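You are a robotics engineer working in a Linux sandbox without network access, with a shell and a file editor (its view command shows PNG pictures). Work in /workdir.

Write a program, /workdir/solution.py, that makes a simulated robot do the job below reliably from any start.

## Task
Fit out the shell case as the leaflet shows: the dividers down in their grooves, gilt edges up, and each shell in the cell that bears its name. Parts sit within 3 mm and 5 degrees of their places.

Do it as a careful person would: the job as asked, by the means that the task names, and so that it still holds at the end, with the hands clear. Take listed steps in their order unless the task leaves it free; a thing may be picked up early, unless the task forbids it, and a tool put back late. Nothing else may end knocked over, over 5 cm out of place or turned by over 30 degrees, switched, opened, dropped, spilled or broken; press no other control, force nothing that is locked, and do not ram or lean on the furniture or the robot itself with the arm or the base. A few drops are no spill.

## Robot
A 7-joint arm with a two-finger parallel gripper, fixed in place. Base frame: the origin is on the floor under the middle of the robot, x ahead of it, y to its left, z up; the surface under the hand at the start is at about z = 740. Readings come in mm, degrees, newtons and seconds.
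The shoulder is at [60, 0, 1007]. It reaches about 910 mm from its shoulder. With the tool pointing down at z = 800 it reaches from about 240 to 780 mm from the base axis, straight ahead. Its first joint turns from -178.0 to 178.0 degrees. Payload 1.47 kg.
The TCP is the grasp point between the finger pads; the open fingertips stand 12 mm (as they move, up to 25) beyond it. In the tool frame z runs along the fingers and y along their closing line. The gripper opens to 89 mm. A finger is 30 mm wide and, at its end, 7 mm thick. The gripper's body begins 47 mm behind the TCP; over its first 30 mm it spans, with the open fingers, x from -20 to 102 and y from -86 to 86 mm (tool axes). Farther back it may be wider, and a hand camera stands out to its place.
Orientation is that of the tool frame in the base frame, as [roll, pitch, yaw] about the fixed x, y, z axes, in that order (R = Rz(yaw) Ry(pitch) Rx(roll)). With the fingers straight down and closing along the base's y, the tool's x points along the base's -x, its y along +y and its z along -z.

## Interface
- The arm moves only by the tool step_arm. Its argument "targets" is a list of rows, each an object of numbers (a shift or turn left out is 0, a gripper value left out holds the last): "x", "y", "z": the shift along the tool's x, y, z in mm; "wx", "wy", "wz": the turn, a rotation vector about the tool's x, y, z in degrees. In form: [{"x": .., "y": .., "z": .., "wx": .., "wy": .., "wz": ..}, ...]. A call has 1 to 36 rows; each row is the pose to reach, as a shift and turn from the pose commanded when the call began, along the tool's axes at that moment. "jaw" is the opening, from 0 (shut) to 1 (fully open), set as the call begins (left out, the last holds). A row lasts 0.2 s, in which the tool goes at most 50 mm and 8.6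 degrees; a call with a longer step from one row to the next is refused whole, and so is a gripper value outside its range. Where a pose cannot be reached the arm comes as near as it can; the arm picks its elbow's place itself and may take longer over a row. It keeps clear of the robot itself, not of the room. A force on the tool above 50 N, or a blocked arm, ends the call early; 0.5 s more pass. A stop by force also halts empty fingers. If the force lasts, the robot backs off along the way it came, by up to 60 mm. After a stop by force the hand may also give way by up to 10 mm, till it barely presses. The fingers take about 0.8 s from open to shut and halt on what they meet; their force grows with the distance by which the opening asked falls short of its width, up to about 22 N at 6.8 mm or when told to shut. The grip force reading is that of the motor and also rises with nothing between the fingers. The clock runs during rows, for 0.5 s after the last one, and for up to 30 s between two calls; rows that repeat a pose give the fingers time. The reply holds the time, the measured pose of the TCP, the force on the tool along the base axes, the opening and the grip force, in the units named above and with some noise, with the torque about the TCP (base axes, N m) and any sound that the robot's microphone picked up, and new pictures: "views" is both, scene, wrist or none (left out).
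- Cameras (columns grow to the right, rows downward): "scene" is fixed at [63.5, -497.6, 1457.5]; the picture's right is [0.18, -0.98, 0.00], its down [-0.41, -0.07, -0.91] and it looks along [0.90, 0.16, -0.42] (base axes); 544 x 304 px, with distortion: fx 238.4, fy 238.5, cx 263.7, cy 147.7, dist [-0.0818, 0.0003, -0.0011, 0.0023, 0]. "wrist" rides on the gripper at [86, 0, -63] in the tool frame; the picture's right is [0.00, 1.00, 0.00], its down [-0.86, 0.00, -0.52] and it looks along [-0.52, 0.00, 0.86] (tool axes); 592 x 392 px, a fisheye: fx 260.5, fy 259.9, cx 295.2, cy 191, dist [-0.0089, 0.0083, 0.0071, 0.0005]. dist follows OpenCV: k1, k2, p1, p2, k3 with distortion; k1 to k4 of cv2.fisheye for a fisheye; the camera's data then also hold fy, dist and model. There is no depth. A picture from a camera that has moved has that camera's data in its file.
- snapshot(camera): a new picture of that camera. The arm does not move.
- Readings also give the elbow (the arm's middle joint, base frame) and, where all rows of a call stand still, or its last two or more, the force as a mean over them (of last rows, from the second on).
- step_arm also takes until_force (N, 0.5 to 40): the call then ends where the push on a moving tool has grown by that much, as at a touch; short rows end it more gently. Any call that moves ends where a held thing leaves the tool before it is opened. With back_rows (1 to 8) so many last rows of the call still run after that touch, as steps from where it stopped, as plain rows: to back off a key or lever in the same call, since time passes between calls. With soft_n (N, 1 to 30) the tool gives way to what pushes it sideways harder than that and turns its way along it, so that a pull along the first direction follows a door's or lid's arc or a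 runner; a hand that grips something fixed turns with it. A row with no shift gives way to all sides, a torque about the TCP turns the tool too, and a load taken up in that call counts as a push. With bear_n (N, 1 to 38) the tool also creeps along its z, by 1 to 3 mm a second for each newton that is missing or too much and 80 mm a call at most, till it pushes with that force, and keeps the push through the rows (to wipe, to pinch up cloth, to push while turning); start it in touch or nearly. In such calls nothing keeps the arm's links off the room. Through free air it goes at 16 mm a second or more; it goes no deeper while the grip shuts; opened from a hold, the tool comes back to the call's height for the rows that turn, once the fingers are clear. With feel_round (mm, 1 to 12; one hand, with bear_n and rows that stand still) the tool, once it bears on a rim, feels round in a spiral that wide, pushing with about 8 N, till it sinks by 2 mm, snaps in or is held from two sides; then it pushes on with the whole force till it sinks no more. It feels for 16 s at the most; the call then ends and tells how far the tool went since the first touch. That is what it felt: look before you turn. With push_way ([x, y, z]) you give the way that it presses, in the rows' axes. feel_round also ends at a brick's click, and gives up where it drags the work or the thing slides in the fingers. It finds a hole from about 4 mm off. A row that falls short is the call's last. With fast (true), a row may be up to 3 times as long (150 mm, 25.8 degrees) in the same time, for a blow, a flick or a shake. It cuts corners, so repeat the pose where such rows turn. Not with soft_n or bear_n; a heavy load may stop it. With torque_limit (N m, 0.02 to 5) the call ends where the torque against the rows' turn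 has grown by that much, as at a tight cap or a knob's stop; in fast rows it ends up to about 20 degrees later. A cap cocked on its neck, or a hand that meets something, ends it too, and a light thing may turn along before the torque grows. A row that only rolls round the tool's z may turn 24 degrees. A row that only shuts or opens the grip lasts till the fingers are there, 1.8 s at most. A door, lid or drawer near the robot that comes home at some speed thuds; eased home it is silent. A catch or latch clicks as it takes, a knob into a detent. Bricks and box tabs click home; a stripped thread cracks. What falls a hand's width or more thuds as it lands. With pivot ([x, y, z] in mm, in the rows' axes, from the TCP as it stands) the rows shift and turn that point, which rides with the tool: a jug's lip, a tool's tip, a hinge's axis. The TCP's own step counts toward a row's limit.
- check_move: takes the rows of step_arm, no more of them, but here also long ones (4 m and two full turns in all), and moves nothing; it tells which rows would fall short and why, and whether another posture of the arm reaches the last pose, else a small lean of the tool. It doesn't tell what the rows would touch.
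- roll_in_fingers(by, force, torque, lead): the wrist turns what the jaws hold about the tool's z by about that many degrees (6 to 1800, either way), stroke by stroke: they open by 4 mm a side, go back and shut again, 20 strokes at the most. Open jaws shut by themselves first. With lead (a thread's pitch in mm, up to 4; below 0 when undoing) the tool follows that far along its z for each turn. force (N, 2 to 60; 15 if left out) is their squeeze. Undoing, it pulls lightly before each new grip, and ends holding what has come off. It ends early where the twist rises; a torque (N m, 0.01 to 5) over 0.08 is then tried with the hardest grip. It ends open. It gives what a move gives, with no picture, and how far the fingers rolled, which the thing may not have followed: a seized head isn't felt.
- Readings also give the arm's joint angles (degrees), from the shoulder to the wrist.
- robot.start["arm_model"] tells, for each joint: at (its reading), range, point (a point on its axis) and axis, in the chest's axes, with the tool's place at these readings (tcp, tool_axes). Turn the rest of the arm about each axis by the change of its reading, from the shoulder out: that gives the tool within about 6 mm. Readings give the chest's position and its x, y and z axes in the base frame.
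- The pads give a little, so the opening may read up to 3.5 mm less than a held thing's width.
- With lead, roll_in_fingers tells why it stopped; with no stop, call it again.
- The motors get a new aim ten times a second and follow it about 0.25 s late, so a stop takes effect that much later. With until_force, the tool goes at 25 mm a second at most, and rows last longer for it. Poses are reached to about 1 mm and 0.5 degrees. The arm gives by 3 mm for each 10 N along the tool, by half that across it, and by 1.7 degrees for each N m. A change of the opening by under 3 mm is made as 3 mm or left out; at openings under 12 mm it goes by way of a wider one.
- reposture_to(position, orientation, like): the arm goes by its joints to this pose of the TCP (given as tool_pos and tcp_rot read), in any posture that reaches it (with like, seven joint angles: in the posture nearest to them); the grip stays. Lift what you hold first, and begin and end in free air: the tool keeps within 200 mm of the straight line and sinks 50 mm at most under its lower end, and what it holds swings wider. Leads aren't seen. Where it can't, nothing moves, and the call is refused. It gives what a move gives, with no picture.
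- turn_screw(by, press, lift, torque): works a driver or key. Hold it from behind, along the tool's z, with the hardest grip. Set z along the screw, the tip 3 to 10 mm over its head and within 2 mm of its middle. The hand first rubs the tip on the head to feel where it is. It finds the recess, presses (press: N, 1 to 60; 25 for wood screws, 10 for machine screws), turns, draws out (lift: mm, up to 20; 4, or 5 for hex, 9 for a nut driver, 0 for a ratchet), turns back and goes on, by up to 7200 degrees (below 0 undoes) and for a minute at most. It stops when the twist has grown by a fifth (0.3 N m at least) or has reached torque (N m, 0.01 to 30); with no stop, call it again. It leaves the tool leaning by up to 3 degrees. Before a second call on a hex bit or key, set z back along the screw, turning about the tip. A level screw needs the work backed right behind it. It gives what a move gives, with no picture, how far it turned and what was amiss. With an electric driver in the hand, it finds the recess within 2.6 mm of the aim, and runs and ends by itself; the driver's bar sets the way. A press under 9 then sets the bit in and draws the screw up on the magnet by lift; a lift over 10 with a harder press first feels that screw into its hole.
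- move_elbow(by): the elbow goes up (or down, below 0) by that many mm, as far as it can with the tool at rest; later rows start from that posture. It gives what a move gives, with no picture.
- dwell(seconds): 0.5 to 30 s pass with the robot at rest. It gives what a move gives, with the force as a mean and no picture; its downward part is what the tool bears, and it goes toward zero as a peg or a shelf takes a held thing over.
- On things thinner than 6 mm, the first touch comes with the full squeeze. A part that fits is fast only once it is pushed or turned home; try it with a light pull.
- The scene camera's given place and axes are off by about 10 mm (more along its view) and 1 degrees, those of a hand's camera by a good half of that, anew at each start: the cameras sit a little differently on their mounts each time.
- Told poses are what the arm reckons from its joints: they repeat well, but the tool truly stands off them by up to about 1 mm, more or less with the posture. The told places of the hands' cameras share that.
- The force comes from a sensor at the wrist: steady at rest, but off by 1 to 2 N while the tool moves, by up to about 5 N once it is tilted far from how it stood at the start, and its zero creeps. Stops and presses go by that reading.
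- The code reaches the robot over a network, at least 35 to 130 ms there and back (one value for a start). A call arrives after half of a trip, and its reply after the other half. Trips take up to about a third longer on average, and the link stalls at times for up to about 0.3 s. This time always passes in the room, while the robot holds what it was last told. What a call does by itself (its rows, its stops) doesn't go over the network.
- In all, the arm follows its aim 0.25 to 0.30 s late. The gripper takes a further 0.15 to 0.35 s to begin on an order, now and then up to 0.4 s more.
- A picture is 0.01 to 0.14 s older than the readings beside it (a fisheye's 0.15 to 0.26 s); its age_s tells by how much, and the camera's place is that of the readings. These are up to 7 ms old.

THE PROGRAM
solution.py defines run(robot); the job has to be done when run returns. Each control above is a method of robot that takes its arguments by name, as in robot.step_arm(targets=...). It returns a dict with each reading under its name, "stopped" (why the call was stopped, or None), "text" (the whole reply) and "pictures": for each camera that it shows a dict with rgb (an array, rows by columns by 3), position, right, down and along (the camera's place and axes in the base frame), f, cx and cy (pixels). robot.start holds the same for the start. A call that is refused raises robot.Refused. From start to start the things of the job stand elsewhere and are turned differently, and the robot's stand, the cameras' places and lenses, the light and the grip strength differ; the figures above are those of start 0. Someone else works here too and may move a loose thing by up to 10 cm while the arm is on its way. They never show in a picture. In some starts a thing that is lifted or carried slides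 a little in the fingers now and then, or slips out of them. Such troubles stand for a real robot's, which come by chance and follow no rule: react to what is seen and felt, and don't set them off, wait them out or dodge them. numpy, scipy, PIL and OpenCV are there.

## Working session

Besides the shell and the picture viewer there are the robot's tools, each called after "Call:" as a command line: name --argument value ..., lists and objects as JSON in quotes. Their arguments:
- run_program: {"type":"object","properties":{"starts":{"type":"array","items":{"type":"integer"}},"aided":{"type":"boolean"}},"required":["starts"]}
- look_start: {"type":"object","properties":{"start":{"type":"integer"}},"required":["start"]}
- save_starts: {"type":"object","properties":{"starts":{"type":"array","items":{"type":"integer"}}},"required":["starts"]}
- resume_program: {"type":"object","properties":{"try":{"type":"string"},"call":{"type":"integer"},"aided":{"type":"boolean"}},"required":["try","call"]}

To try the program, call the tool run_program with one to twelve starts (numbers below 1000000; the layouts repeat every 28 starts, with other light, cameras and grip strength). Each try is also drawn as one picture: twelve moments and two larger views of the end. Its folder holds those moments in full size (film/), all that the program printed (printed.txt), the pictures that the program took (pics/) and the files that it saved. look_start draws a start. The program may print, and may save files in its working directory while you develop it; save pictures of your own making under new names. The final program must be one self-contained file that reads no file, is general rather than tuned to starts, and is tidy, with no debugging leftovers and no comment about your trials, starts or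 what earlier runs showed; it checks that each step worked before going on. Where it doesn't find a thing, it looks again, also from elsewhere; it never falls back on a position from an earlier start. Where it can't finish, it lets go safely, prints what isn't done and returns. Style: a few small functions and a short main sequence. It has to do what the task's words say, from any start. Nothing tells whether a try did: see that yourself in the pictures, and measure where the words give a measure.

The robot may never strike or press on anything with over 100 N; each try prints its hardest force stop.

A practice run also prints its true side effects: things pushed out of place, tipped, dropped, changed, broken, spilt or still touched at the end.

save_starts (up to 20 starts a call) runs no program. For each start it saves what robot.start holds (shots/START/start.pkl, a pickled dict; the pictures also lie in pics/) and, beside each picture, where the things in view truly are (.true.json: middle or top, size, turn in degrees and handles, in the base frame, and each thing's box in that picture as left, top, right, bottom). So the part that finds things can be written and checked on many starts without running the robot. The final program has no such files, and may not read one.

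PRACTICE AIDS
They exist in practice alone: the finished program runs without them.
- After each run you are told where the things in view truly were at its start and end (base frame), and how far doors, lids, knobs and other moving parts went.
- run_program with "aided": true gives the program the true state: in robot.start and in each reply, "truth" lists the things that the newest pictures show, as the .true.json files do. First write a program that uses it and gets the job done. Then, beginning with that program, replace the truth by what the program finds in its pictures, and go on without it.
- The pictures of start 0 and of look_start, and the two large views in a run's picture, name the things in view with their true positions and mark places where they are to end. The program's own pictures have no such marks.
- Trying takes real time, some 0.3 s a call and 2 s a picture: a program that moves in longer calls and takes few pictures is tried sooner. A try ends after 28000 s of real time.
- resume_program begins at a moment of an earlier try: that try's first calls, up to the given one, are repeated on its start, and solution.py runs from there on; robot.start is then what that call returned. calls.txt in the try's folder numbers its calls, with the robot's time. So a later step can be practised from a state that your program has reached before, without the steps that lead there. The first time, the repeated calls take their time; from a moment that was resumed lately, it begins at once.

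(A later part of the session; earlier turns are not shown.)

```bash
cd /workdir && cat src/c_case.py src/d_div.py
```

```text
# ---------------------------------------------------------------- the case and the leaflet

RIM, FLOOR = 774.0, 746.7
OUTSIDE, INSIDE = np.array([130.0, 112.0]), np.array([118.0, 100.0])
CELL = np.array([81.0, 69.0])
WHOLE_TABLE = pose_of(560, 80, RIM), (340, 660)
GILT = np.array([0.5, 0.5, -1])
LEVEL = np.array([10, 10, 0, 3, 0, 0])
CASE = [(FELT, 0.4, patch(96, 78, step=6)), (ROSEWOOD, 0.4, border(124, 106)),
        (CLOTH, 0.2, border(146, 128))]
LEAFLET = [(PAPER, 0.6, patch(2, 204, x=6)), (CLOTH, 0.4, patch(4, 204, x=-9)),
           (PAPER, -0.1, patch(2, 8, 6, 224)), (PAPER, -0.1, patch(2, 8, 6, -224))]


def case_edges(eye, divided=False):
    """The edges of the case's rim as seen from eye (origin on the rim), and of its gilt grid."""
    edges = []
    for axis, side in itertools.product((0, 1), (-1, 1)):
        out, along, pitch = np.eye(3)[axis] * side, np.eye(3)[1 - axis], CELL[1 - axis]
        lines = [(OUTSIDE[axis], (-1, eye @ out < OUTSIDE[axis], 0)), (INSIDE[axis], (1, 0, -0.5))]
        lines += [(CELL[axis] / 2 - 3 * face, face * GILT) for face in (-1, 1)] * divided
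        for (offset, channel), cell in itertools.product(lines, (-1, 0, 1)):
            middle, half = out * offset + along * pitch * cell, along * (pitch / 2 - 8)
            edges.append(edge(middle - half, middle + half, out, channel))
    return np.concatenate(edges)


def in_case(case, points, margin=0):
    return np.all(np.abs(to_local(case, points)[..., :2]) < OUTSIDE + margin, axis=-1)


def cell_middle(case, points):
    """The middle of the nearest cell, in the case's frame."""
    return np.clip(np.rint(to_local(case, points)[..., :2] / CELL), -1, 1) * CELL


def against_ground(view, case, points):
    """Which points the camera sees against the cloth or a cell's floor, not the case's wood."""
    rays = points - view.position
    ends = [view.position + rays * (z - view.position[2]) / rays[..., 2:] for z in (FLOOR, RIM)]
    middle = cell_middle(case, ends[0])
    in_cell = [np.abs(to_local(case, end)[..., :2] - middle) < CELL / 2 - 4 for end in ends]
    return np.all(in_cell, axis=(0, -1)) | ~(in_case(case, ends[0], 2) | in_case(case, ends[1], 2))


def label_score(view, case):
    """How white the strips are where the names stand, if the case reads this way round."""
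    strips = np.stack([patch(100, 3, y=row * CELL[1] + 25) for row in (-1, 0)])
    points = to_world(case - (RIM - FLOOR) * UP, strips)
    return np.sum(PAPER(view.colours(points)) * view.sees(points))


def spot_case(view):
    score, case = search(view, CASE, *WHOLE_TABLE, 5, range(0, 180, 4))
    return case if score > 0.4 else None


def spot_leaflet(view):
    """How well the leaflet shows, and the middle of its lower front edge, heading into it."""
    return search(view, LEAFLET, pose_of(820, 100, TABLE), (150, 450), 3, range(-30, 31, 2))


# ---------------------------------------------------------------- keeping clear

def box(pose, half_x, half_y, height):
    """An obstacle that stands on the table: the pose of its middle, and its half sizes."""
    return pose_of(*pose[:2], TABLE + height / 2, pose[3]), np.array([half_x, half_y, height / 2])


def over(obstacle, points):
    """Which points lie over the obstacle, or in it."""
    middle, half = obstacle
    return np.all(np.abs(to_local(middle, points)[..., :2]) < half[:2], axis=-1)


def hand_points(gap):
    """Points on the fingers, their links, the hand's body and its camera, in the tool's frame."""
    tip, inner = -tip_length(gap), gap / 2
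    blocks = [(np.linspace(-15, 15, 7), inner + np.array([0, 3.5, 7]), tip + np.arange(0, 37, 4)),
              ([-8, -3, 3, 8], [inner + 10.4, inner + 13.8], tip + np.arange(8, 37, 4)),
              ([-15, 0, 15], [inner + 14, inner + 24], [tip + 40]),
              ([-20, 0, 20], [0, inner + 20, inner + 42], [47, 85]),
              ([-40, 40], [0, 40], [80, 160, 240]), ([70, 104], [0, 22], [45, 85]),
              ([-85], [0, 25], [110, 190])]
    half = np.array([point for block in blocks for point in itertools.product(*block)])
    return np.r_[half, half * [1, -1, 1]]


def clearance(pose, gap, obstacles):
    """How near the hand comes to any of the obstacles; below zero it runs into one."""
    points, nearest = to_world(pose, hand_points(gap)), np.inf
    for middle, half in obstacles:
        beyond = np.abs(to_local(middle, points)) - half
        gaps = np.linalg.norm(np.maximum(beyond, 0), axis=1) + np.minimum(beyond.max(axis=1), 0)
        nearest = min(nearest, gaps.min())
    return nearest


def walls(case, divided=True):
    """The case's walls, and its dividers, as obstacles."""
    lines = [(124, 0, 6, 112), (0, 106, 130, 6), *[(40.5, 0, 3, 100), (0, 34.5, 118, 3)] * divided]
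    return [box(moved(case, x * side, y * side), half_x, half_y, RIM - TABLE)
            for x, y, half_x, half_y in lines for side in (-1, 1)]


def leaning_face(foot):
    """The leaflet as an obstacle, with some room to spare."""
    face = compose(foot + pose_of(0, 0, 0, 0, -25), pose_of(90, 0, 150))
    return face, np.array([100.0, 222.0, 170.0])


# ---------------------------------------------------------------- looking around

CRUISE = 850.0
SWERVES = sorted(itertools.product((0, 30, -30, 60, -60, -100, -150), (0, 0.5, 1)),
                 key=lambda swerve: abs(swerve[0]) + 140 * swerve[1])
STATIONS = [pose_of(*(SHOULDER[:2] + out * heading(way)), z, way, pitch)
            for way, out, z, pitch in ((45, 540, 990, 33), (10, 540, 990, 33), (-25, 540, 990, 33),
                                       (-40, 400, 980, 0), (0, 400, 980, 0), (40, 400, 980, 0))]


class Bench:
    """The arm, and where things were last seen."""

    def __init__(self, robot):
        self.arm = Arm(robot)
        self.case = self.leaflet = self.rack = self.rack_middle = None
        self.taken_at = self.left_at = self.in_hand = None
        self.stood, self.standing = None, []
        self.rack_turn, self.divided = 0, False
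        self.shells, self.fallen, self.backs = {}, set(), {}

    def move_case(self, case):
        """Note a new place of the case, and of the shells that lie in it."""
        for shell, pose in self.shells.items():
            if in_case(self.case, pose[:3]):
                self.shells[shell] = compose(case, relative(self.case, pose))
        self.case = case

    def leave(self, place):
        """Note where the shell in the hand is left; if it is gone already, it has fallen."""
        if not self.arm.holding:
            self.fallen.add(self.in_hand)
        self.shells[self.in_hand], self.in_hand = place, None

    def allows(self, pose, gap=FULL_GAP, spare=0.0):
        return reachable(pose, spare) and (
            self.leaflet is None or clearance(pose, gap, [leaning_face(self.leaflet)]) > 0)

    def route(self, start, goal):
        """Poses by way of which the tool crosses over: straight, swerving, or leaning less."""
        steps = np.linspace(0, 1, 6)[1:, None]
        for spare, (out, upright), part in itertools.product((8, 0), SWERVES, (0.25, 0)):
            vias = [start + t * (goal - start) for t in (part, 1 - part)]
            vias = [via + pose_of(*out * heading(azimuth(via)), 2 * upright * via[4], 0,
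                                  -upright * via[4]) for via in vias]
            legs = [(start, vias[0], 0), (*vias, spare), (goal, vias[1], 0)]
            if all(self.allows(pose, self.arm.gap, margin)
                   for a, b, margin in legs for pose in a + steps * (b - a)):
                return vias if out or upright else []
        return []

    def travel(self, goal, height):
        """Rise to the height, cross over, and go on to the goal."""
        arm = self.arm
        ends = [np.r_[p[:2], max(p[2], height), p[3:]] for p in (arm.aim, goal)]
        for pose in (ends[0], *self.route(*ends), ends[1], goal):
            if np.abs(pose - arm.aim).max() > 0.05:
                arm.go(pose)
        arm.take_stock()

    def look_from(self, pose):
        arm = self.arm
        joints = arm.reply["joint angles"]
        if not arm.holding and (abs(joints[2]) > 50 or joints[5] < 0):
            way = azimuth(arm.aim)
            arm.slide(np.r_[arm.aim[:2], max(arm.aim[2], CRUISE), arm.aim[3:]])
            arm.slide(pose_of(*(SHOULDER[:2] + 420 * heading(way)), 960, way))
            arm.straighten()
        try:
            self.travel(pose, CRUISE)
        except Trouble:
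            if arm.reply["stopped"]:
                raise
        return arm.look()

    def look_down(self, target, height, pitches=(25, 33, 15, 5), yaws=None):
        """Look with the camera at this height straight over the target, or as near as it gets."""
        yaws = azimuth(target) + np.array([0, 40, -40, 80, -80]) if yaws is None else yaws
        for back, yaw, pitch in itertools.product(range(0, 301, 20), yaws, pitches):
            pose = unwound(pose_of(*target[:2], TABLE + height, yaw, pitch))
            pose[:3] -= axes(pose) @ [86, 0, 63] + np.r_[back * heading(azimuth(target)), 0]
            if pose[2] > RIM + 35 and self.allows(pose):
                return self.look_from(pose)
        raise Trouble("there is no place to look from")

    def seek(self, what, spot, near=None, views=()):
        """Try spot on the views at hand, from over the last known place, then from all around."""
        close = (self.look_down(near, 260) for _ in range(near is not None))
        for view in itertools.chain(views, close, map(self.look_from, STATIONS)):
            found = spot(view)
            if found is not None:
                return found
        raise Trouble(f"{what} is not to be seen")


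def calibrate(bench):
    """Look at the case from all sides, for its place and the true mounting of the camera."""
    for _ in range(4):
        rough = bench.seek("the case", spot_case, bench.case, [bench.look_down(bench.case, 250)])
        views = [bench.look_down(rough, 250)]
        for turn, height, ahead, left in ((-120, 900, -10, 0), (-120, 835, -25, 0), (0, 835, -25, 0),
                                          (0, 880, -25, -140), (0, 920, 0, 0), (0, 880, -25, 140),
                                          (120, 900, -10, 0), (120, 835, -25, 0)):
            pose = moved(pose_of(*rough[:2], height, azimuth(rough) + turn), ahead, left)
            if bench.allows(pose):
                views.append(bench.look_from(pose))
        share, case = fit(views, case_edges, rough, LEVEL, (20, 10, 5, 3), loose_mount=True)
        bench.case = max((case, moved(case, turn=180)), key=lambda c: label_score(views[0], c))
        if share > 0.8:
            bench.arm.mount = views[0].mount
            return
    raise Trouble("the case cannot be measured")


def get_bearings(bench):
    views = []
    for pose in STATIONS:
        views.insert(0, bench.look_from(pose))
        score, foot = best_of(map(spot_leaflet, views))
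        if score > 0.9 - 0.08 * len(views) and len(views) > 1:
            break
    else:
        raise Trouble("the leaflet is not to be seen")
    bench.leaflet, bench.case = foot, bench.seek("the case", spot_case, views=views)
    calibrate(bench)


def sees_case(bench, view):
    """Measure the case anew in this view. False if it is not where it was."""
    share, case = fit([view], lambda eye: case_edges(eye, bench.divided), bench.case,
                      [10, 10, 2, 3, 0.5, 0.5])
    if share > 0.55:
        bench.move_case(pose_of(*case[:2], RIM, case[3]))
    return share > 0.55


def find_case(bench):
    """Look down on the case and measure it, wherever it stands now."""
    for _ in range(3):
        view = bench.look_down(bench.case, 230)
        if sees_case(bench, view):
            return view
        bench.move_case(aligned(bench.seek("the case", spot_case, bench.case, [view]), bench.case[3]))
    raise Trouble("the case cannot be measured")


def close_on(bench, gap, what):
    """Close the fingers to this gap, and check that they hold something."""
    bench.taken_at = bench.arm.aim
    bench.arm.open_to(gap)
    if not bench.arm.holding:
        raise Trouble(f"the fingers did not get {what}")


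def withdraw(arm):
    arm.slide(np.r_[arm.aim[:2], max(arm.aim[2], RIM + 40), arm.aim[3:]], 12)
    arm.take_stock()


def let_go(bench):
    """Set down whatever is held where it was taken from, and lift the hand clear."""
    arm = bench.arm
    try:
        if arm.holding:
            if distance(arm.aim, bench.taken_at) > 3:
                bench.travel(bench.taken_at + 50 * UP, CRUISE)
            arm.feel_down(bench.taken_at, 2)
    except Trouble:
        arm.feel_down(np.r_[arm.aim[:2], TABLE, arm.aim[3:]], 0)
    bench.left_at = arm.pose
    if bench.in_hand:
        bench.leave(pose_of(*arm.pose[:2], TABLE))
    if arm.holding:
        arm.open_to(arm.gap + 5)
    withdraw(arm)


# ---------------------------------------------------------------- the dividers

HALF_LENGTH = {"long": 122.5, "short": 104.5}
GROOVES = [("long", pose_of(0, 34.5, 0)), ("long", pose_of(0, -34.5, 0)),
           ("short", pose_of(40.5, 0, 0, 90)), ("short", pose_of(-40.5, 0, 0, 90))]
DIVIDER_GAP, SLOT_PITCH, RACK = 28.0, 48.0, (90, 100)


def divider_pattern(kind, like=gold, flank=9):
    half = HALF_LENGTH[kind]
    pattern = [(like, 0.6, patch(half, 0))]
    for side in (-1, 1):
        pattern += [(like, -0.3, patch(half, 0, y=flank * side)),
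                    (like, 0.2, patch(6, 0, x=(half - 9) * side)),
                    (like, -0.2, patch(6, 1, x=(half + 10) * side))]
    return pattern


def gilt_stretches(kind):
    """From where to where the edge is gilt; the notches cut it into three on a long divider."""
    half = HALF_LENGTH[kind]
    return np.reshape([-half, *[-44, -37, 37, 44] * (kind == "long"), half], (-1, 2))


def divider_edges(kind):
    edges = []
    for start, end in gilt_stretches(kind):
        edges += [edge((start + 3, y, 0), (end - 3, y, 0), (0, -y / 3, 0), GILT) for y in (-3, 3)]
        edges += [edge((x, -1, 0), (x, 1, 0), (inward, 0, 0), GILT)
                  for x, inward in ((start, 1), (end, -1))]
    return lambda eye: np.concatenate(edges)


def shows_gilt(view, kind, pose):
    """Whether the gilt edge is in view, and begins and ends where it should."""
    line = patch(HALF_LENGTH[kind] + 10, 0, step=1)
    bounds, points = gilt_stretches(kind).ravel(), to_world(pose, line)
    colours = view.colours(points[None])[0]
    telling = view.sees(points) & (np.abs(line[:, :1] - bounds).min(axis=1) > 2)
    telling &= ndimage.minimum_filter1d(colours.max(axis=1), 9) > 35
    wrong = np.where(np.searchsorted(bounds, line[:, 0]) % 2, gold(colours) < 0.1, gold(colours) > 0.5)
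    return telling.mean() > 0.3 and np.sum(wrong & telling) < 3


def measure_divider(view, kind, near):
    """The pose of the middle of the gilt edge, if a divider of this kind stands near there."""
    score, rough = search(view, divider_pattern(kind), near, (30, 12), 1.5, np.arange(-3, 3.1, 0.75))
    for start in (near, rough) * int(score > 0.25):
        pose = fit([view], divider_edges(kind), start, LEVEL, (8, 5, 3))[1]
        if shows_gilt(view, kind, pose):
            return pose
    return None


def spot_rack(view, case):
    """Roughly the pose of one of the dividers that stand outside the case."""
    score, line = search(view, divider_pattern("short"), *WHOLE_TABLE, 3, range(0, 180, 2),
                         lambda points: ~in_case(case, points))
    return line if score > 0.35 else None


def racked_dividers(bench, count):
    """The kinds and poses of the dividers in the rack, from the nearest to the farthest."""
    found = []
    for height in (240, 290, 200):
        line = bench.seek("the rack", lambda view: spot_rack(view, bench.case), bench.rack)
        view, found = bench.look_down(line, height), []
        line = search(view, divider_pattern("short"), line, (30, 24), 2, range(-8, 9))[1]
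        for slot in range(-3, 4):
            for kind in HALF_LENGTH:
                pose = measure_divider(view, kind, moved(line, left=SLOT_PITCH * slot))
                if pose is not None and not in_case(bench.case, pose[:3]):
                    found.append((kind, pose))
                    break
        if len(found) >= count:
            break
    if found:
        bench.rack = np.mean([pose for _, pose in found], axis=0)
    return sorted(found, key=lambda item: distance(item[1], SHOULDER))


def divider_grips():
    """Tool poses in a divider's frame, the handiest first."""
    grips = []
    for offset, pitch in itertools.product((13, 6, 0, -8, -20, -30, -45, -60), range(0, 41, 5)):
        lean = pose_of(offset, 0, -23 if offset > -50 else -17, 0, pitch)
        grip = compose(lean + 15 * np.sin(np.radians(pitch)) * UP, tip_length(6) * UP)
        grips.append((abs(pitch - 24) + abs(offset - 13 + pitch / 3), grip))
    return [grip for _, grip in sorted(grips, key=lambda item: item[0])]


def gripping_pose(bench, divider, grip, obstacles=()):
    """A tool pose that holds the divider so, from either end, with room to lift it; or None."""
    poses = [unwound(compose(moved(divider, turn=turn), grip)) for turn in (0, 180)]
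    for pose in sorted(poses, key=lambda pose: abs(pose[3] - azimuth(pose))):
        if bench.allows(pose) and bench.allows(pose + 60 * UP) and clearance(pose, 14, obstacles) > 2:
            return pose
    return None


def seating_pose(bench, kind, groove, grip):
    around = walls(bench.case, False) + walls(bench.case)[6:] * (kind == "short")
    return gripping_pose(bench, compose(bench.case, groove), grip, around)


def plan_divider(bench, kind, divider, groove):
    """A grip that suits both where the divider stands and its groove; or None."""
    return next((grip for grip in divider_grips() if gripping_pose(bench, divider, grip) is not None
                 and seating_pose(bench, kind, groove, grip) is not None), None)


def grip_divider(bench, kind, divider, grip, pose):
    """Measure the divider once more from just over the tool pose, and take hold of it."""
    arm = bench.arm
    arm.open_to(50)
    divider = measure_divider(bench.look_from(pose + 60 * UP), kind, divider)
    if divider is None:
        raise Trouble(f"the {kind} divider is no longer where it was")
    pose = compose(aligned(divider, pose[3]), grip)
    arm.open_to(DIVIDER_GAP)
    arm.go(pose + 30 * UP)
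    arm.go(pose, 3, until_force=5)
    close_on(bench, 0, f"the {kind} divider")


def turn_rack(bench, handle, angles):
    """Turn the rack on the spot, by the first of the angles that suits, holding a short divider."""
    side = np.sign(to_local(handle, bench.rack_middle[:3])[1])
    middle = moved(handle, left=1.5 * SLOT_PITCH * side)
    for angle, grip in itertools.product(angles, divider_grips()):
        start = gripping_pose(bench, handle, grip)
        turns = np.linspace(0, angle, 20)
        if start is not None and all(bench.allows(turned_about(start, middle, t)) for t in turns):
            grip_divider(bench, "short", handle, grip, start)
            stopped = bench.arm.follow([turned_about(bench.arm.aim, middle, t) for t in turns[1:]],
                                       until_force=12)
            bench.rack_turn += bench.arm.aim[3] - bench.taken_at[3]
            bench.arm.open_to(DIVIDER_GAP)
            withdraw(bench.arm)
            if not stopped:
                return
            break
    raise Trouble("the rack cannot be turned")


def pick_divider(bench, kind, groove, left):
    """The farthest divider of this kind in the rack, which holds so many; and the others there.

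    A rack that is partly out of reach is turned, and turned back before the last one is taken.
    """
    for _ in range(4):
        racked = racked_dividers(bench, left)
        divider = next((pose for name, pose in racked[::-1] if name == kind), None)
        if divider is None:
            raise Trouble(f"there is no {kind} divider in the rack")
        middle = bench.rack if left == len(GROOVES) else bench.rack_middle
        aside = to_local(divider, middle[:3])[1]
        bench.rack_middle = moved(divider, left=aside - wrap(aside - SLOT_PITCH / 2, SLOT_PITCH))
        if len(racked) == 1 and abs(bench.rack_turn) > 8:
            turn_rack(bench, divider, [-bench.rack_turn])
        elif plan_divider(bench, kind, divider, groove) is None:
            turn_rack(bench, racked[0][1], [
                angle for angle in sorted(range(-90, 91, 10), key=abs)[1:] if all(
                    plan_divider(bench, name, turned_about(pose, bench.rack_middle, angle * share),
                                 groove) is not None
                    for name, pose in racked for share in (0.65, 1))])
        else:
            return divider, [item for item in racked if item[1] is not divider]
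    raise Trouble(f"the {kind} divider is out of reach")


def aim_divider(bench, kind, groove, grip):
    """Bring the held divider over its groove and measure both.

    Gives the tool pose that seats it, and how far it has slid down in the fingers.
    """
    arm = bench.arm
    for _ in range(3):
        pose = seating_pose(bench, kind, groove, grip)
        if pose is None:
            break
        bench.travel(pose + 58 * UP, RIM + 60)
        view = arm.look()
        if sees_case(bench, view):
            level, slid = (fit([view], divider_edges(kind), compose(view.tool, inverse(grip)),
                               [4, 2, 10 * free, 1, 3 * free, 0], (10, 5, 3))[1] for free in (0, 1))
            dbg('held', relative(compose(view.tool, inverse(grip)), level), relative(level, slid), arm.gap)
            seat = aligned(compose(bench.case, groove), pose[3])
            return compose(seat, relative(level, view.tool)), level[2] - slid[2]
        find_case(bench)
    raise Trouble(f"the {kind} divider cannot be brought over its groove")


def take_deeper(arm, tool):
    """Let the divider that stands on its edge settle between the fingers, and grip it from there."""
    arm.open_to(12)
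    arm.slide(tool, 2, until_force=4)
    arm.open_to(0)


def grip_anew(bench, kind, groove, grip):
    """Stand the held divider on the rim beside its groove, and take it as deep as at first."""
    arm = bench.arm
    stand = moved(seating_pose(bench, kind, groove, grip), left=9, up=RIM - FLOOR + 0.5)
    bench.travel(stand + 30 * UP, 0)
    arm.feel_down(stand, 0)
    dbg('  anew', arm.pose - stand, arm.gap)
    take_deeper(arm, stand)
    arm.go(stand + 30 * UP, 10)


def lower_divider(arm, seat):
    """Lower the divider, trying a little to each side where it catches. True if it went in."""
    shifts = np.array([(0, 0.6, 0, 0), (0.7, 0, 0, 0), (0, 0.4, 0, 0.3), (0, 0.4, 0, -0.3),
                       (0, 1.3, 0, 0), (1.5, 0, 0, 0), (2.5, 0, 0, 0)])
    arm.go(seat + 35 * UP, 10)
    for shift in [(), *(side * shift for shift in shifts for side in (1, -1))]:
        pose = moved(seat, *shift)
        arm.slide(pose + min(arm.aim[2] + 2.5 - seat[2], 35) * UP)
        arm.slide(pose - UP, 1, until_force=2.2)
        if 2 < arm.pose[2] - seat[2] < 20:
            dbg('  push', round(arm.pose[2] - seat[2], 1))
            arm.slide(pose - UP, 1, until_force=7)
        dbg('  lower', shift, round(arm.pose[2] - seat[2], 1), arm.reply['force'], arm.reply['ft_torque'])
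        if not 9 < arm.pose[2] - seat[2] < 28.5:
            break
    return arm.pose[2] < seat[2] + 9


def seat_divider(bench, kind, groove, grip):
    """Set the held divider into its groove; one that has slid in the fingers is gripped anew."""
    arm = bench.arm
    for count in range(4):
        seat, slid = aim_divider(bench, kind, groove, grip)
        if (slid < 6 or count % 2) and lower_divider(arm, seat):
            return
        if not arm.holding:
            break
        grip_anew(bench, kind, groove, grip)
    raise Trouble(f"the {kind} divider does not go into its groove")


def pressed_home(bench, kind, groove):
    """Press on the gilt edge with shut fingers. True if it is level with the rim."""
    arm = bench.arm
    seats = (seating_pose(bench, kind, groove, grip) for grip in divider_grips())
    seat = next((seat for seat in seats if seat is not None), None)
    if seat is None:
        raise Trouble(f"the {kind} divider is out of reach in the case")
    touch = seat + (RIM - to_world(seat, [-15, 0, -tip_length(0)])[2]) * UP
    arm.open_to(0)
    bench.travel(touch + 15 * UP, CRUISE)
    height = arm.feel_down(touch, 5, 8)
    withdraw(arm)
    dbg('pressed', round(height, 1))
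    return -4.5 < height < 4
```

```bash
cd /workdir && cat src/h_place.py src/x_main.py src/dev.py final.py build.sh
```

```text
# ---------------------------------------------------------------- each shell to its place

def survey(bench):
    """Look over the table from all stations, and note where each of the shells shows best."""
    views = [bench.look_from(pose) for pose in STATIONS]

    def spot(shell):
        return best_of(spot_shell(view, shell, bench.case, list(bench.shells.values())) for view in views)

    for shell in sorted(SHELLS, key=lambda shell: -spot(shell)[0]):
        bench.shells[shell] = spot(shell)[1]


def hiding_places(bench, shell):
    """Where to look for the shell: its last place, then the likeliest nearby, then all over."""
    tried = [pose for other, pose in bench.shells.items() if other is not shell]
    form = shell.upset() if shell in bench.fallen else shell
    yield bench.shells[shell]
    views = [bench.look_down(bench.shells[shell], 260), find_case(bench)]
    for count in range(5):
        if count == 2:
            views += [bench.look_from(pose) for pose in STATIONS]
        score, spot = best_of(spot_shell(view, form, bench.case, tried) for view in views)
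        dbg('  spot', shell.name, round(score, 2), spot[:2])
        if score > 0.12 or count >= 2:
            tried.append(spot)
            yield spot
        if count == 3:
            tried = []


def lies_upright(bench, view, shell, seen):
    """Whether the outline fits; a shell that rolls must also show the pattern of its back."""
    least = 0.85 if shell.rolls else 0.72 + 0.08 * shell.wide if shell in bench.fallen else 0.6
    if seen.score < 0.15 or seen.share < least or not 0.92 < seen.size < 1.055:
        return False
    if shell.name == "olive":
        back = speckles(view, shell, seen.pose)
        first = bench.backs.setdefault(shell, back)
        return cv2.matchTemplate(back, first[3:-3, 5:-5], cv2.TM_CCOEFF_NORMED).max() > 0.5
    if shell.rolls and shell in bench.fallen:
        *strip, least = {"whelk": (1, 5.3, 26, 0.03), "turret": (-7, 0, 17, 0.01)}[shell.name]
        return roughness(view, moved(seen.pose, *strip)) > least
    return True


def view_shell(bench, shell):
    """Look straight down on the shell's place; gives how it lies, its pose, and what it covers.

    A starfish on its back lies at a slant; its pose then heads along the raised arm.
    """
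    view = bench.look_down(bench.shells[shell], 170)
    if in_case(bench.case, bench.shells[shell][:3]) and not sees_case(bench, view):
        find_case(bench)
        view = bench.look_down(bench.shells[shell], 170)
    near = bench.shells[shell]
    near = pose_of(*near[:2], FLOOR if in_case(bench.case, near[:3]) else TABLE)
    seen = measure_shell(view, shell, near, bench.case)
    dbg(' see', shell.name, np.round(seen[:3], 2).tolist(), seen.pose[:4])
    if lies_upright(bench, view, shell, seen):
        return "upright", seen.pose, to_world(seen.pose, shell.outline)
    if shell not in bench.fallen and not in_case(bench.case, near[:3]):
        return None, seen.pose if seen.score > 0.08 else near, None
    cover = silhouette(bench, view, shell.upset(), near)
    dbg(' cover', shell.name, len(cover), len(cover) and cover.mean(axis=0))
    if not shell.rolls:
        seen = measure_shell(view, shell.upset(), near, bench.case)
        dbg(' back', shell.name, np.round(seen[:3], 2).tolist(), seen.pose[:4])
        if seen.score > 0.15 and seen.share > 0.6 and 0.93 < seen.size < 1.09:
            poses = [moved(seen.pose, turn=72 * arm) for arm in range(shell.turns if shell.wide else 1)]
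            pose = max(poses, key=lambda pose: len(cover) and np.ptp(to_local(pose, cover)[:, 1]))
            return "back", pose, to_world(pose, shell.outline)
    if not 350 < len(cover) < 3200:
        return None, near, None
    return "askew", aligned(lengthwise(cover, near[2]), seen.pose[3]), cover


def locate_shell(bench, shell):
    """Find and measure the shell; gives how it lies, its pose, and the points that it covers."""
    bench.arm.open_to(FULL_GAP)
    last = bench.shells[shell]
    for place in hiding_places(bench, shell):
        for _ in range(3):
            bench.shells[shell] = place
            lie, place, cover = view_shell(bench, shell)
            if distance(place, bench.shells[shell]) < 10:
                break
        bench.shells[shell] = place if lie else last
        if lie:
            bench.fallen |= {shell} if lie != "upright" else set()
            return lie, place, cover
    bench.fallen.add(shell)
    raise Trouble(f"the {shell.name} is not to be seen")


def place_shell(bench, shell):
    """Move the shell until it is seen in its place. True if it was there already."""
    draws = tries = 0
    for moves in range(MOVES):
        lie, pose, cover = locate_shell(bench, shell)
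        place, upright = shell_place(bench.case, shell), lie == "upright"
        shift, twist = distance(pose, place), abs(wrap(pose[3] - place[3]))
        t = truth(bench.arm, shell.name); dbg('LIE', shell.name, lie, t and (t['tilt'], t['centre']))
        if upright and in_case(bench.case, pose[:3]): dbg('OFF', shell.name, relative(place, pose)[:2], round(wrap(pose[3] - place[3]), 1))
        if upright and shift < min(2.1 + 0.08 * draws, 2.6) and twist < min(3 + 0.2 * draws, 4.2):
            return moves == 0
        if upright and shift < 25 and (shell.wide or twist < 40) and (draws < 8 or moves % 3):
            lay = {"whelk": -2.3, "cowrie": 0 if twist > 3.5 else LAY}.get(shell.name, LAY)
            draw_shell(bench, shell, pose, shell_place(bench.case, shell, lay), draws // 3)
            draws += 1
        elif upright and (grip := direct_grip(bench, shell, pose)):
            take_shell(bench, shell, pose, grip)
            lay_in_cell(bench, shell, grip)
        elif shell.wide and lie != "askew" and in_case(bench.case, pose[:3]):
            ease_out(bench, shell, lie, pose, tries)
            tries += 1
        elif in_case(bench.case, pose[:3]) or not (
                restage(bench, shell, pose, direct_grip) if upright
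                else right_shell(bench, shell, lie, pose)):
            fish_out(bench, shell, lie, cover, tries)
            tries += 1
    raise Trouble(f"the {shell.name} does not stay in its place")


# ---------------------------------------------------------------- the job

def attempt(bench, step, *arguments, tries=3):
    """Run a step, anew after any trouble. Gives its result; raises the last trouble."""
    for left in reversed(range(tries)):
        try:
            return step(bench, *arguments)
        except Exception as trouble:
            dbg('TROUBLE', trouble if isinstance(trouble, Trouble) else 'CRASH ' + traceback.format_exc())
            let_go(bench)
            if not left:
                raise Trouble(trouble) from None


def lay_out_shells(bench):
    """Go through the shells until a whole round finds them all in place. Gives what is amiss."""
    survey(bench)
    source = np.mean(list(bench.shells.values()), axis=0)
    order = sorted(SHELLS, key=lambda shell: -distance(shell_place(bench.case, shell), source))
    for _ in range(6):
        dbg('ROUND')
        settled, amiss = True, []
        for shell in order:
            try:
                settled &= attempt(bench, place_shell, shell, tries=2)
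            except Trouble as trouble:
                amiss.append(f"the {shell.name} is not in its place ({trouble})")
        if settled and not amiss:
            return []
        for kind, groove in GROOVES[2:] * (not settled):
            attempt(bench, pressed_home, kind, groove)
    return amiss or ["the shells that were moved last are not checked again"]


def run(robot):
    bench = Bench(robot)
    try:
        attempt(bench, get_bearings)
        for index in range(len(GROOVES)):
            attempt(bench, fit_divider, index, tries=6)
        bench.divided = True
        amiss = lay_out_shells(bench)
    except Trouble as trouble:
        amiss = [f"the case is not fitted out ({trouble})"]
    bench.arm.slide(np.r_[bench.arm.aim[:2], max(bench.arm.aim[2], CRUISE), bench.arm.aim[3:]])
    print("Not done: " + "; ".join(amiss) if amiss else "The case is fitted out.")

# ---- development hooks
import pickle, traceback
LOG = []
np.set_printoptions(precision=1, suppress=True, linewidth=200)
DBG = open('dbg.txt', 'w')
SPY = []
def dbg(*a): print(SPY[0].n, *a, file=DBG, flush=True)
def truth(arm, name):
    return next((q for q in arm.reply.get('truth') or [] if name in q['name']), None)
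PEEKING = False
def PEEK(arm, shell, what):
    if PEEKING:
        arm.follow([arm.aim] * 2, views='wrist'); t = truth(arm, shell.name); dbg('  peek', what, t and (t['centre'], t['tilt']), arm.gap)
DROP = globals().get('DROP', lambda *a: None)
DROP_SHELL = globals().get('DROP_SHELL', lambda *a: None)
MOVES = globals().get('MOVES', 30)
def TRUE_DIV(bench, kind, body):
    T = [q for _, r in LOG[-7:] for q in r.get('truth') or [] if kind + ' divider' in q['name']]
    if T:
        t = min(T, key=lambda q: np.linalg.norm(body[:3] - q['centre']) + abs(wrap(body[3] - q['yaw'], 180)))
        dbg('   true', t['centre'], t['yaw'], t['tilt'], t['foot_top_z'], 'err', to_local(pose_of(*t['centre'], t['yaw']), body[:3]), round(wrap(body[3] - t['yaw'], 180), 1))
KNOWN={'stopped','text','t','tool_pos','tcp_rot','force','ft_torque','finger_gap','grip_force','joint angles','elbow','chest position','chest axes','pictures','truth','mean force',"joints allow a turn about the tool's z of",'arm_model'}
class Spy:
    def __init__(s, robot):
        s._r = robot; s.start = robot.start; s.Refused = robot.Refused; s.n = 0; s.out = open('calls_log.txt', 'w')
        LOG.append(('start', robot.start)); SPY[:] = [s]
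    def __getattr__(s, name):
        f = getattr(s._r, name)
        def g(**kw):
            import sys
            fr = sys._getframe(1).f_locals
            r = f(**kw); s.n += 1
            st = [x.name for x in traceback.extract_stack()[:-1] if x.name not in ('follow', 'g', 'go', 'slide', '<genexpr>')]
            st = st[len(st) - st[::-1].index('run'):] if 'run' in st else st
            if 'tool_pos' in r:
                print(s.n, r['t'], '>'.join(st[-3:]), np.round(measured_pose(r), 1).tolist(), 'e', (np.round(measured_pose(r) - fr['poses'][-1], 1)[:4].tolist() if 'poses' in fr else ''), 'F', r['force'], r['ft_torque'], 'g', r['finger_gap'], r['grip_force'], 'j', [round(j) for j in r['joint angles']], {k: v for k, v in kw.items() if k not in ('targets', 'views')}, (r['stopped'] or '')[:60], [(k[:40], str(v)[:90]) for k, v in r.items() if k not in KNOWN and not k.startswith('stopped')] or '', file=s.out, flush=True)
            if 'held thing left' in (r.get('stopped') or ''): dbg('LOST', r['t'], '>'.join(st[-3:]), measured_pose(r), 'gap', r['finger_gap'])
            for q in r.get('truth') or []:
                key = (q['name'], q['tilt'] // 6)
                if q['tilt'] > 5 and ('shell' in q['name'] or 'divider' in q['name'] or 'star' in q['name']) and 'leaflet' not in q['name'] and key not in TILTS: TILTS.add(key); dbg('TILT', q['name'], q['centre'], q['yaw'], q['tilt'])
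            if BENCH: STATES[s.n] = state_of(BENCH[0])
            if r.get('pictures'): LOG.append(((s.n, st), dict(r, mount=fr['self'].mount.copy())))
            return r
        return g
BENCH, STATES, TILTS, BACKS = [], {}, set(), {}
_told = told_mount
def told_mount(reply): return np.zeros(6) if 'STATE' in globals() else _told(reply)
_init = Bench.__init__
def _bench_init(self, robot):
    _init(self, robot); BENCH[:] = [self]
    if 'STATE' in globals():
        for k, v in STATE.items():
            if k == 'shells': self.shells = {q: np.array(v[q.name]) for q in SHELLS if q.name in v}
            elif k == 'backs': self.backs = {q: np.float32(v[q.name]) for q in SHELLS if q.name in v}
            elif k == 'fallen': self.fallen = {q for q in SHELLS if q.name in v}
            elif k == 'in_hand': self.in_hand = next((q for q in SHELLS if q.name == v), None)
            elif k == 'standing': self.standing = [(np.array(p), np.array(h)) for p, h in v]
            elif k == 'mount': setattr(self.arm, k, np.array(v))
            else: setattr(self, k, np.array(v) if isinstance(v, list) else v)
        self.arm.aim = self.arm.pose
Bench.__init__ = _bench_init
def state_of(b):
    L = lambda v: np.round(v, 3).tolist() if isinstance(v, (np.ndarray, np.floating)) else v
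    d = {k: L(v) for k, v in vars(b).items() if k not in ('arm', 'shells', 'fallen', 'in_hand', 'backs', 'standing')}
    return dict(d, standing=[(L(p), L(h)) for p, h in b.standing], backs={q.name: BACKS.setdefault(id(v), np.round(v, 2).tolist()) for q, v in b.backs.items()}, fallen=[q.name for q in b.fallen], in_hand=b.in_hand and b.in_hand.name, mount=L(b.arm.mount), shells={q.name: L(v) for q, v in b.shells.items()})
_run = run
def run(robot):
    try:
        _run(Spy(robot))
    finally:
        pickle.dump(LOG, open('log.pkl', 'wb')); pickle.dump(STATES, open('states.pkl', 'wb'))
# final.py : build the tidy program from the sources, and lint it
import glob, re, ast, builtins, sys
text = ''.join(open(f).read() for f in sorted(glob.glob('src/[a-w]_*.py')) + ['src/x_main.py'])
out = []
for l in text.split('\n'):
    s = l.strip()
    if re.match(r'(dbg|PEEK|DROP|DROP_SHELL|TRUE_DIV)\(', s) or s.startswith('t = truth(') or re.match(r'if .*: dbg\(', s):
        continue
    out.append(l.replace('range(MOVES)', 'range(30)'))
text = '\n'.join(out).rstrip('\n') + '\n'
assert not re.search(r'dbg|PEEK|DROP|TRUE_|truth|MOVES|traceback|pickle|open\(', text)
tree = ast.parse(text)
loads = [n.id for n in ast.walk(tree) if isinstance(n, ast.Name) and isinstance(n.ctx, ast.Load)]
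attrs = [n.attr for n in ast.walk(tree) if isinstance(n, ast.Attribute) and isinstance(n.ctx, ast.Load)]
for n in ast.walk(tree):
    if isinstance(n, ast.FunctionDef):
        if n.name not in loads + attrs and not n.name.startswith('__') and n.name != 'run': print('unused function', n.name)
        st = {m.id for m in ast.walk(n) if isinstance(m, ast.Name) and isinstance(m.ctx, ast.Store)} | {a.arg for a in n.args.args}
        ld = {m.id for m in ast.walk(n) if isinstance(m, ast.Name) and isinstance(m.ctx, ast.Load)}
        for v in st - ld - {'_', 'self'}: print('unused variable', n.name, v)
    if isinstance(n, ast.Attribute) and isinstance(n.ctx, ast.Store) and n.attr not in attrs: print('unused attribute', n.attr)
defined = set(dir(builtins))
for n in ast.walk(tree):
    if isinstance(n, (ast.FunctionDef, ast.ClassDef)): defined.add(n.name)
    if isinstance(n, ast.Name) and isinstance(n.ctx, ast.Store): defined.add(n.id)
    if isinstance(n, ast.arg): defined.add(n.arg)
    if isinstance(n, ast.alias): defined.add(n.asname or n.name)
    if isinstance(n, ast.ExceptHandler) and n.name: defined.add(n.name)
print('undefined', set(loads) - defined)
for n in tree.body:
    if isinstance(n, ast.Assign):
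        for m in ast.walk(n):
            if isinstance(m, ast.Name) and isinstance(m.ctx, ast.Store) and m.id not in loads: print('unused constant', m.id)
L = text.split('\n')
print(len(L), 'lines; over 100:', sum(len(l) > 100 for l in L), 'max', max(map(len, L)))
print('longest functions', sorted(((n.end_lineno - n.lineno + 1, n.name) for n in ast.walk(tree) if isinstance(n, ast.FunctionDef)), reverse=True)[:8])
open(sys.argv[1] if len(sys.argv) > 1 else 'solution.py', 'w').write(text)
#!/bin/bash
cd /workdir; cat src/[a-w]_*.py $1 src/dev.py > solution.py; python3 -m py_compile solution.py
```

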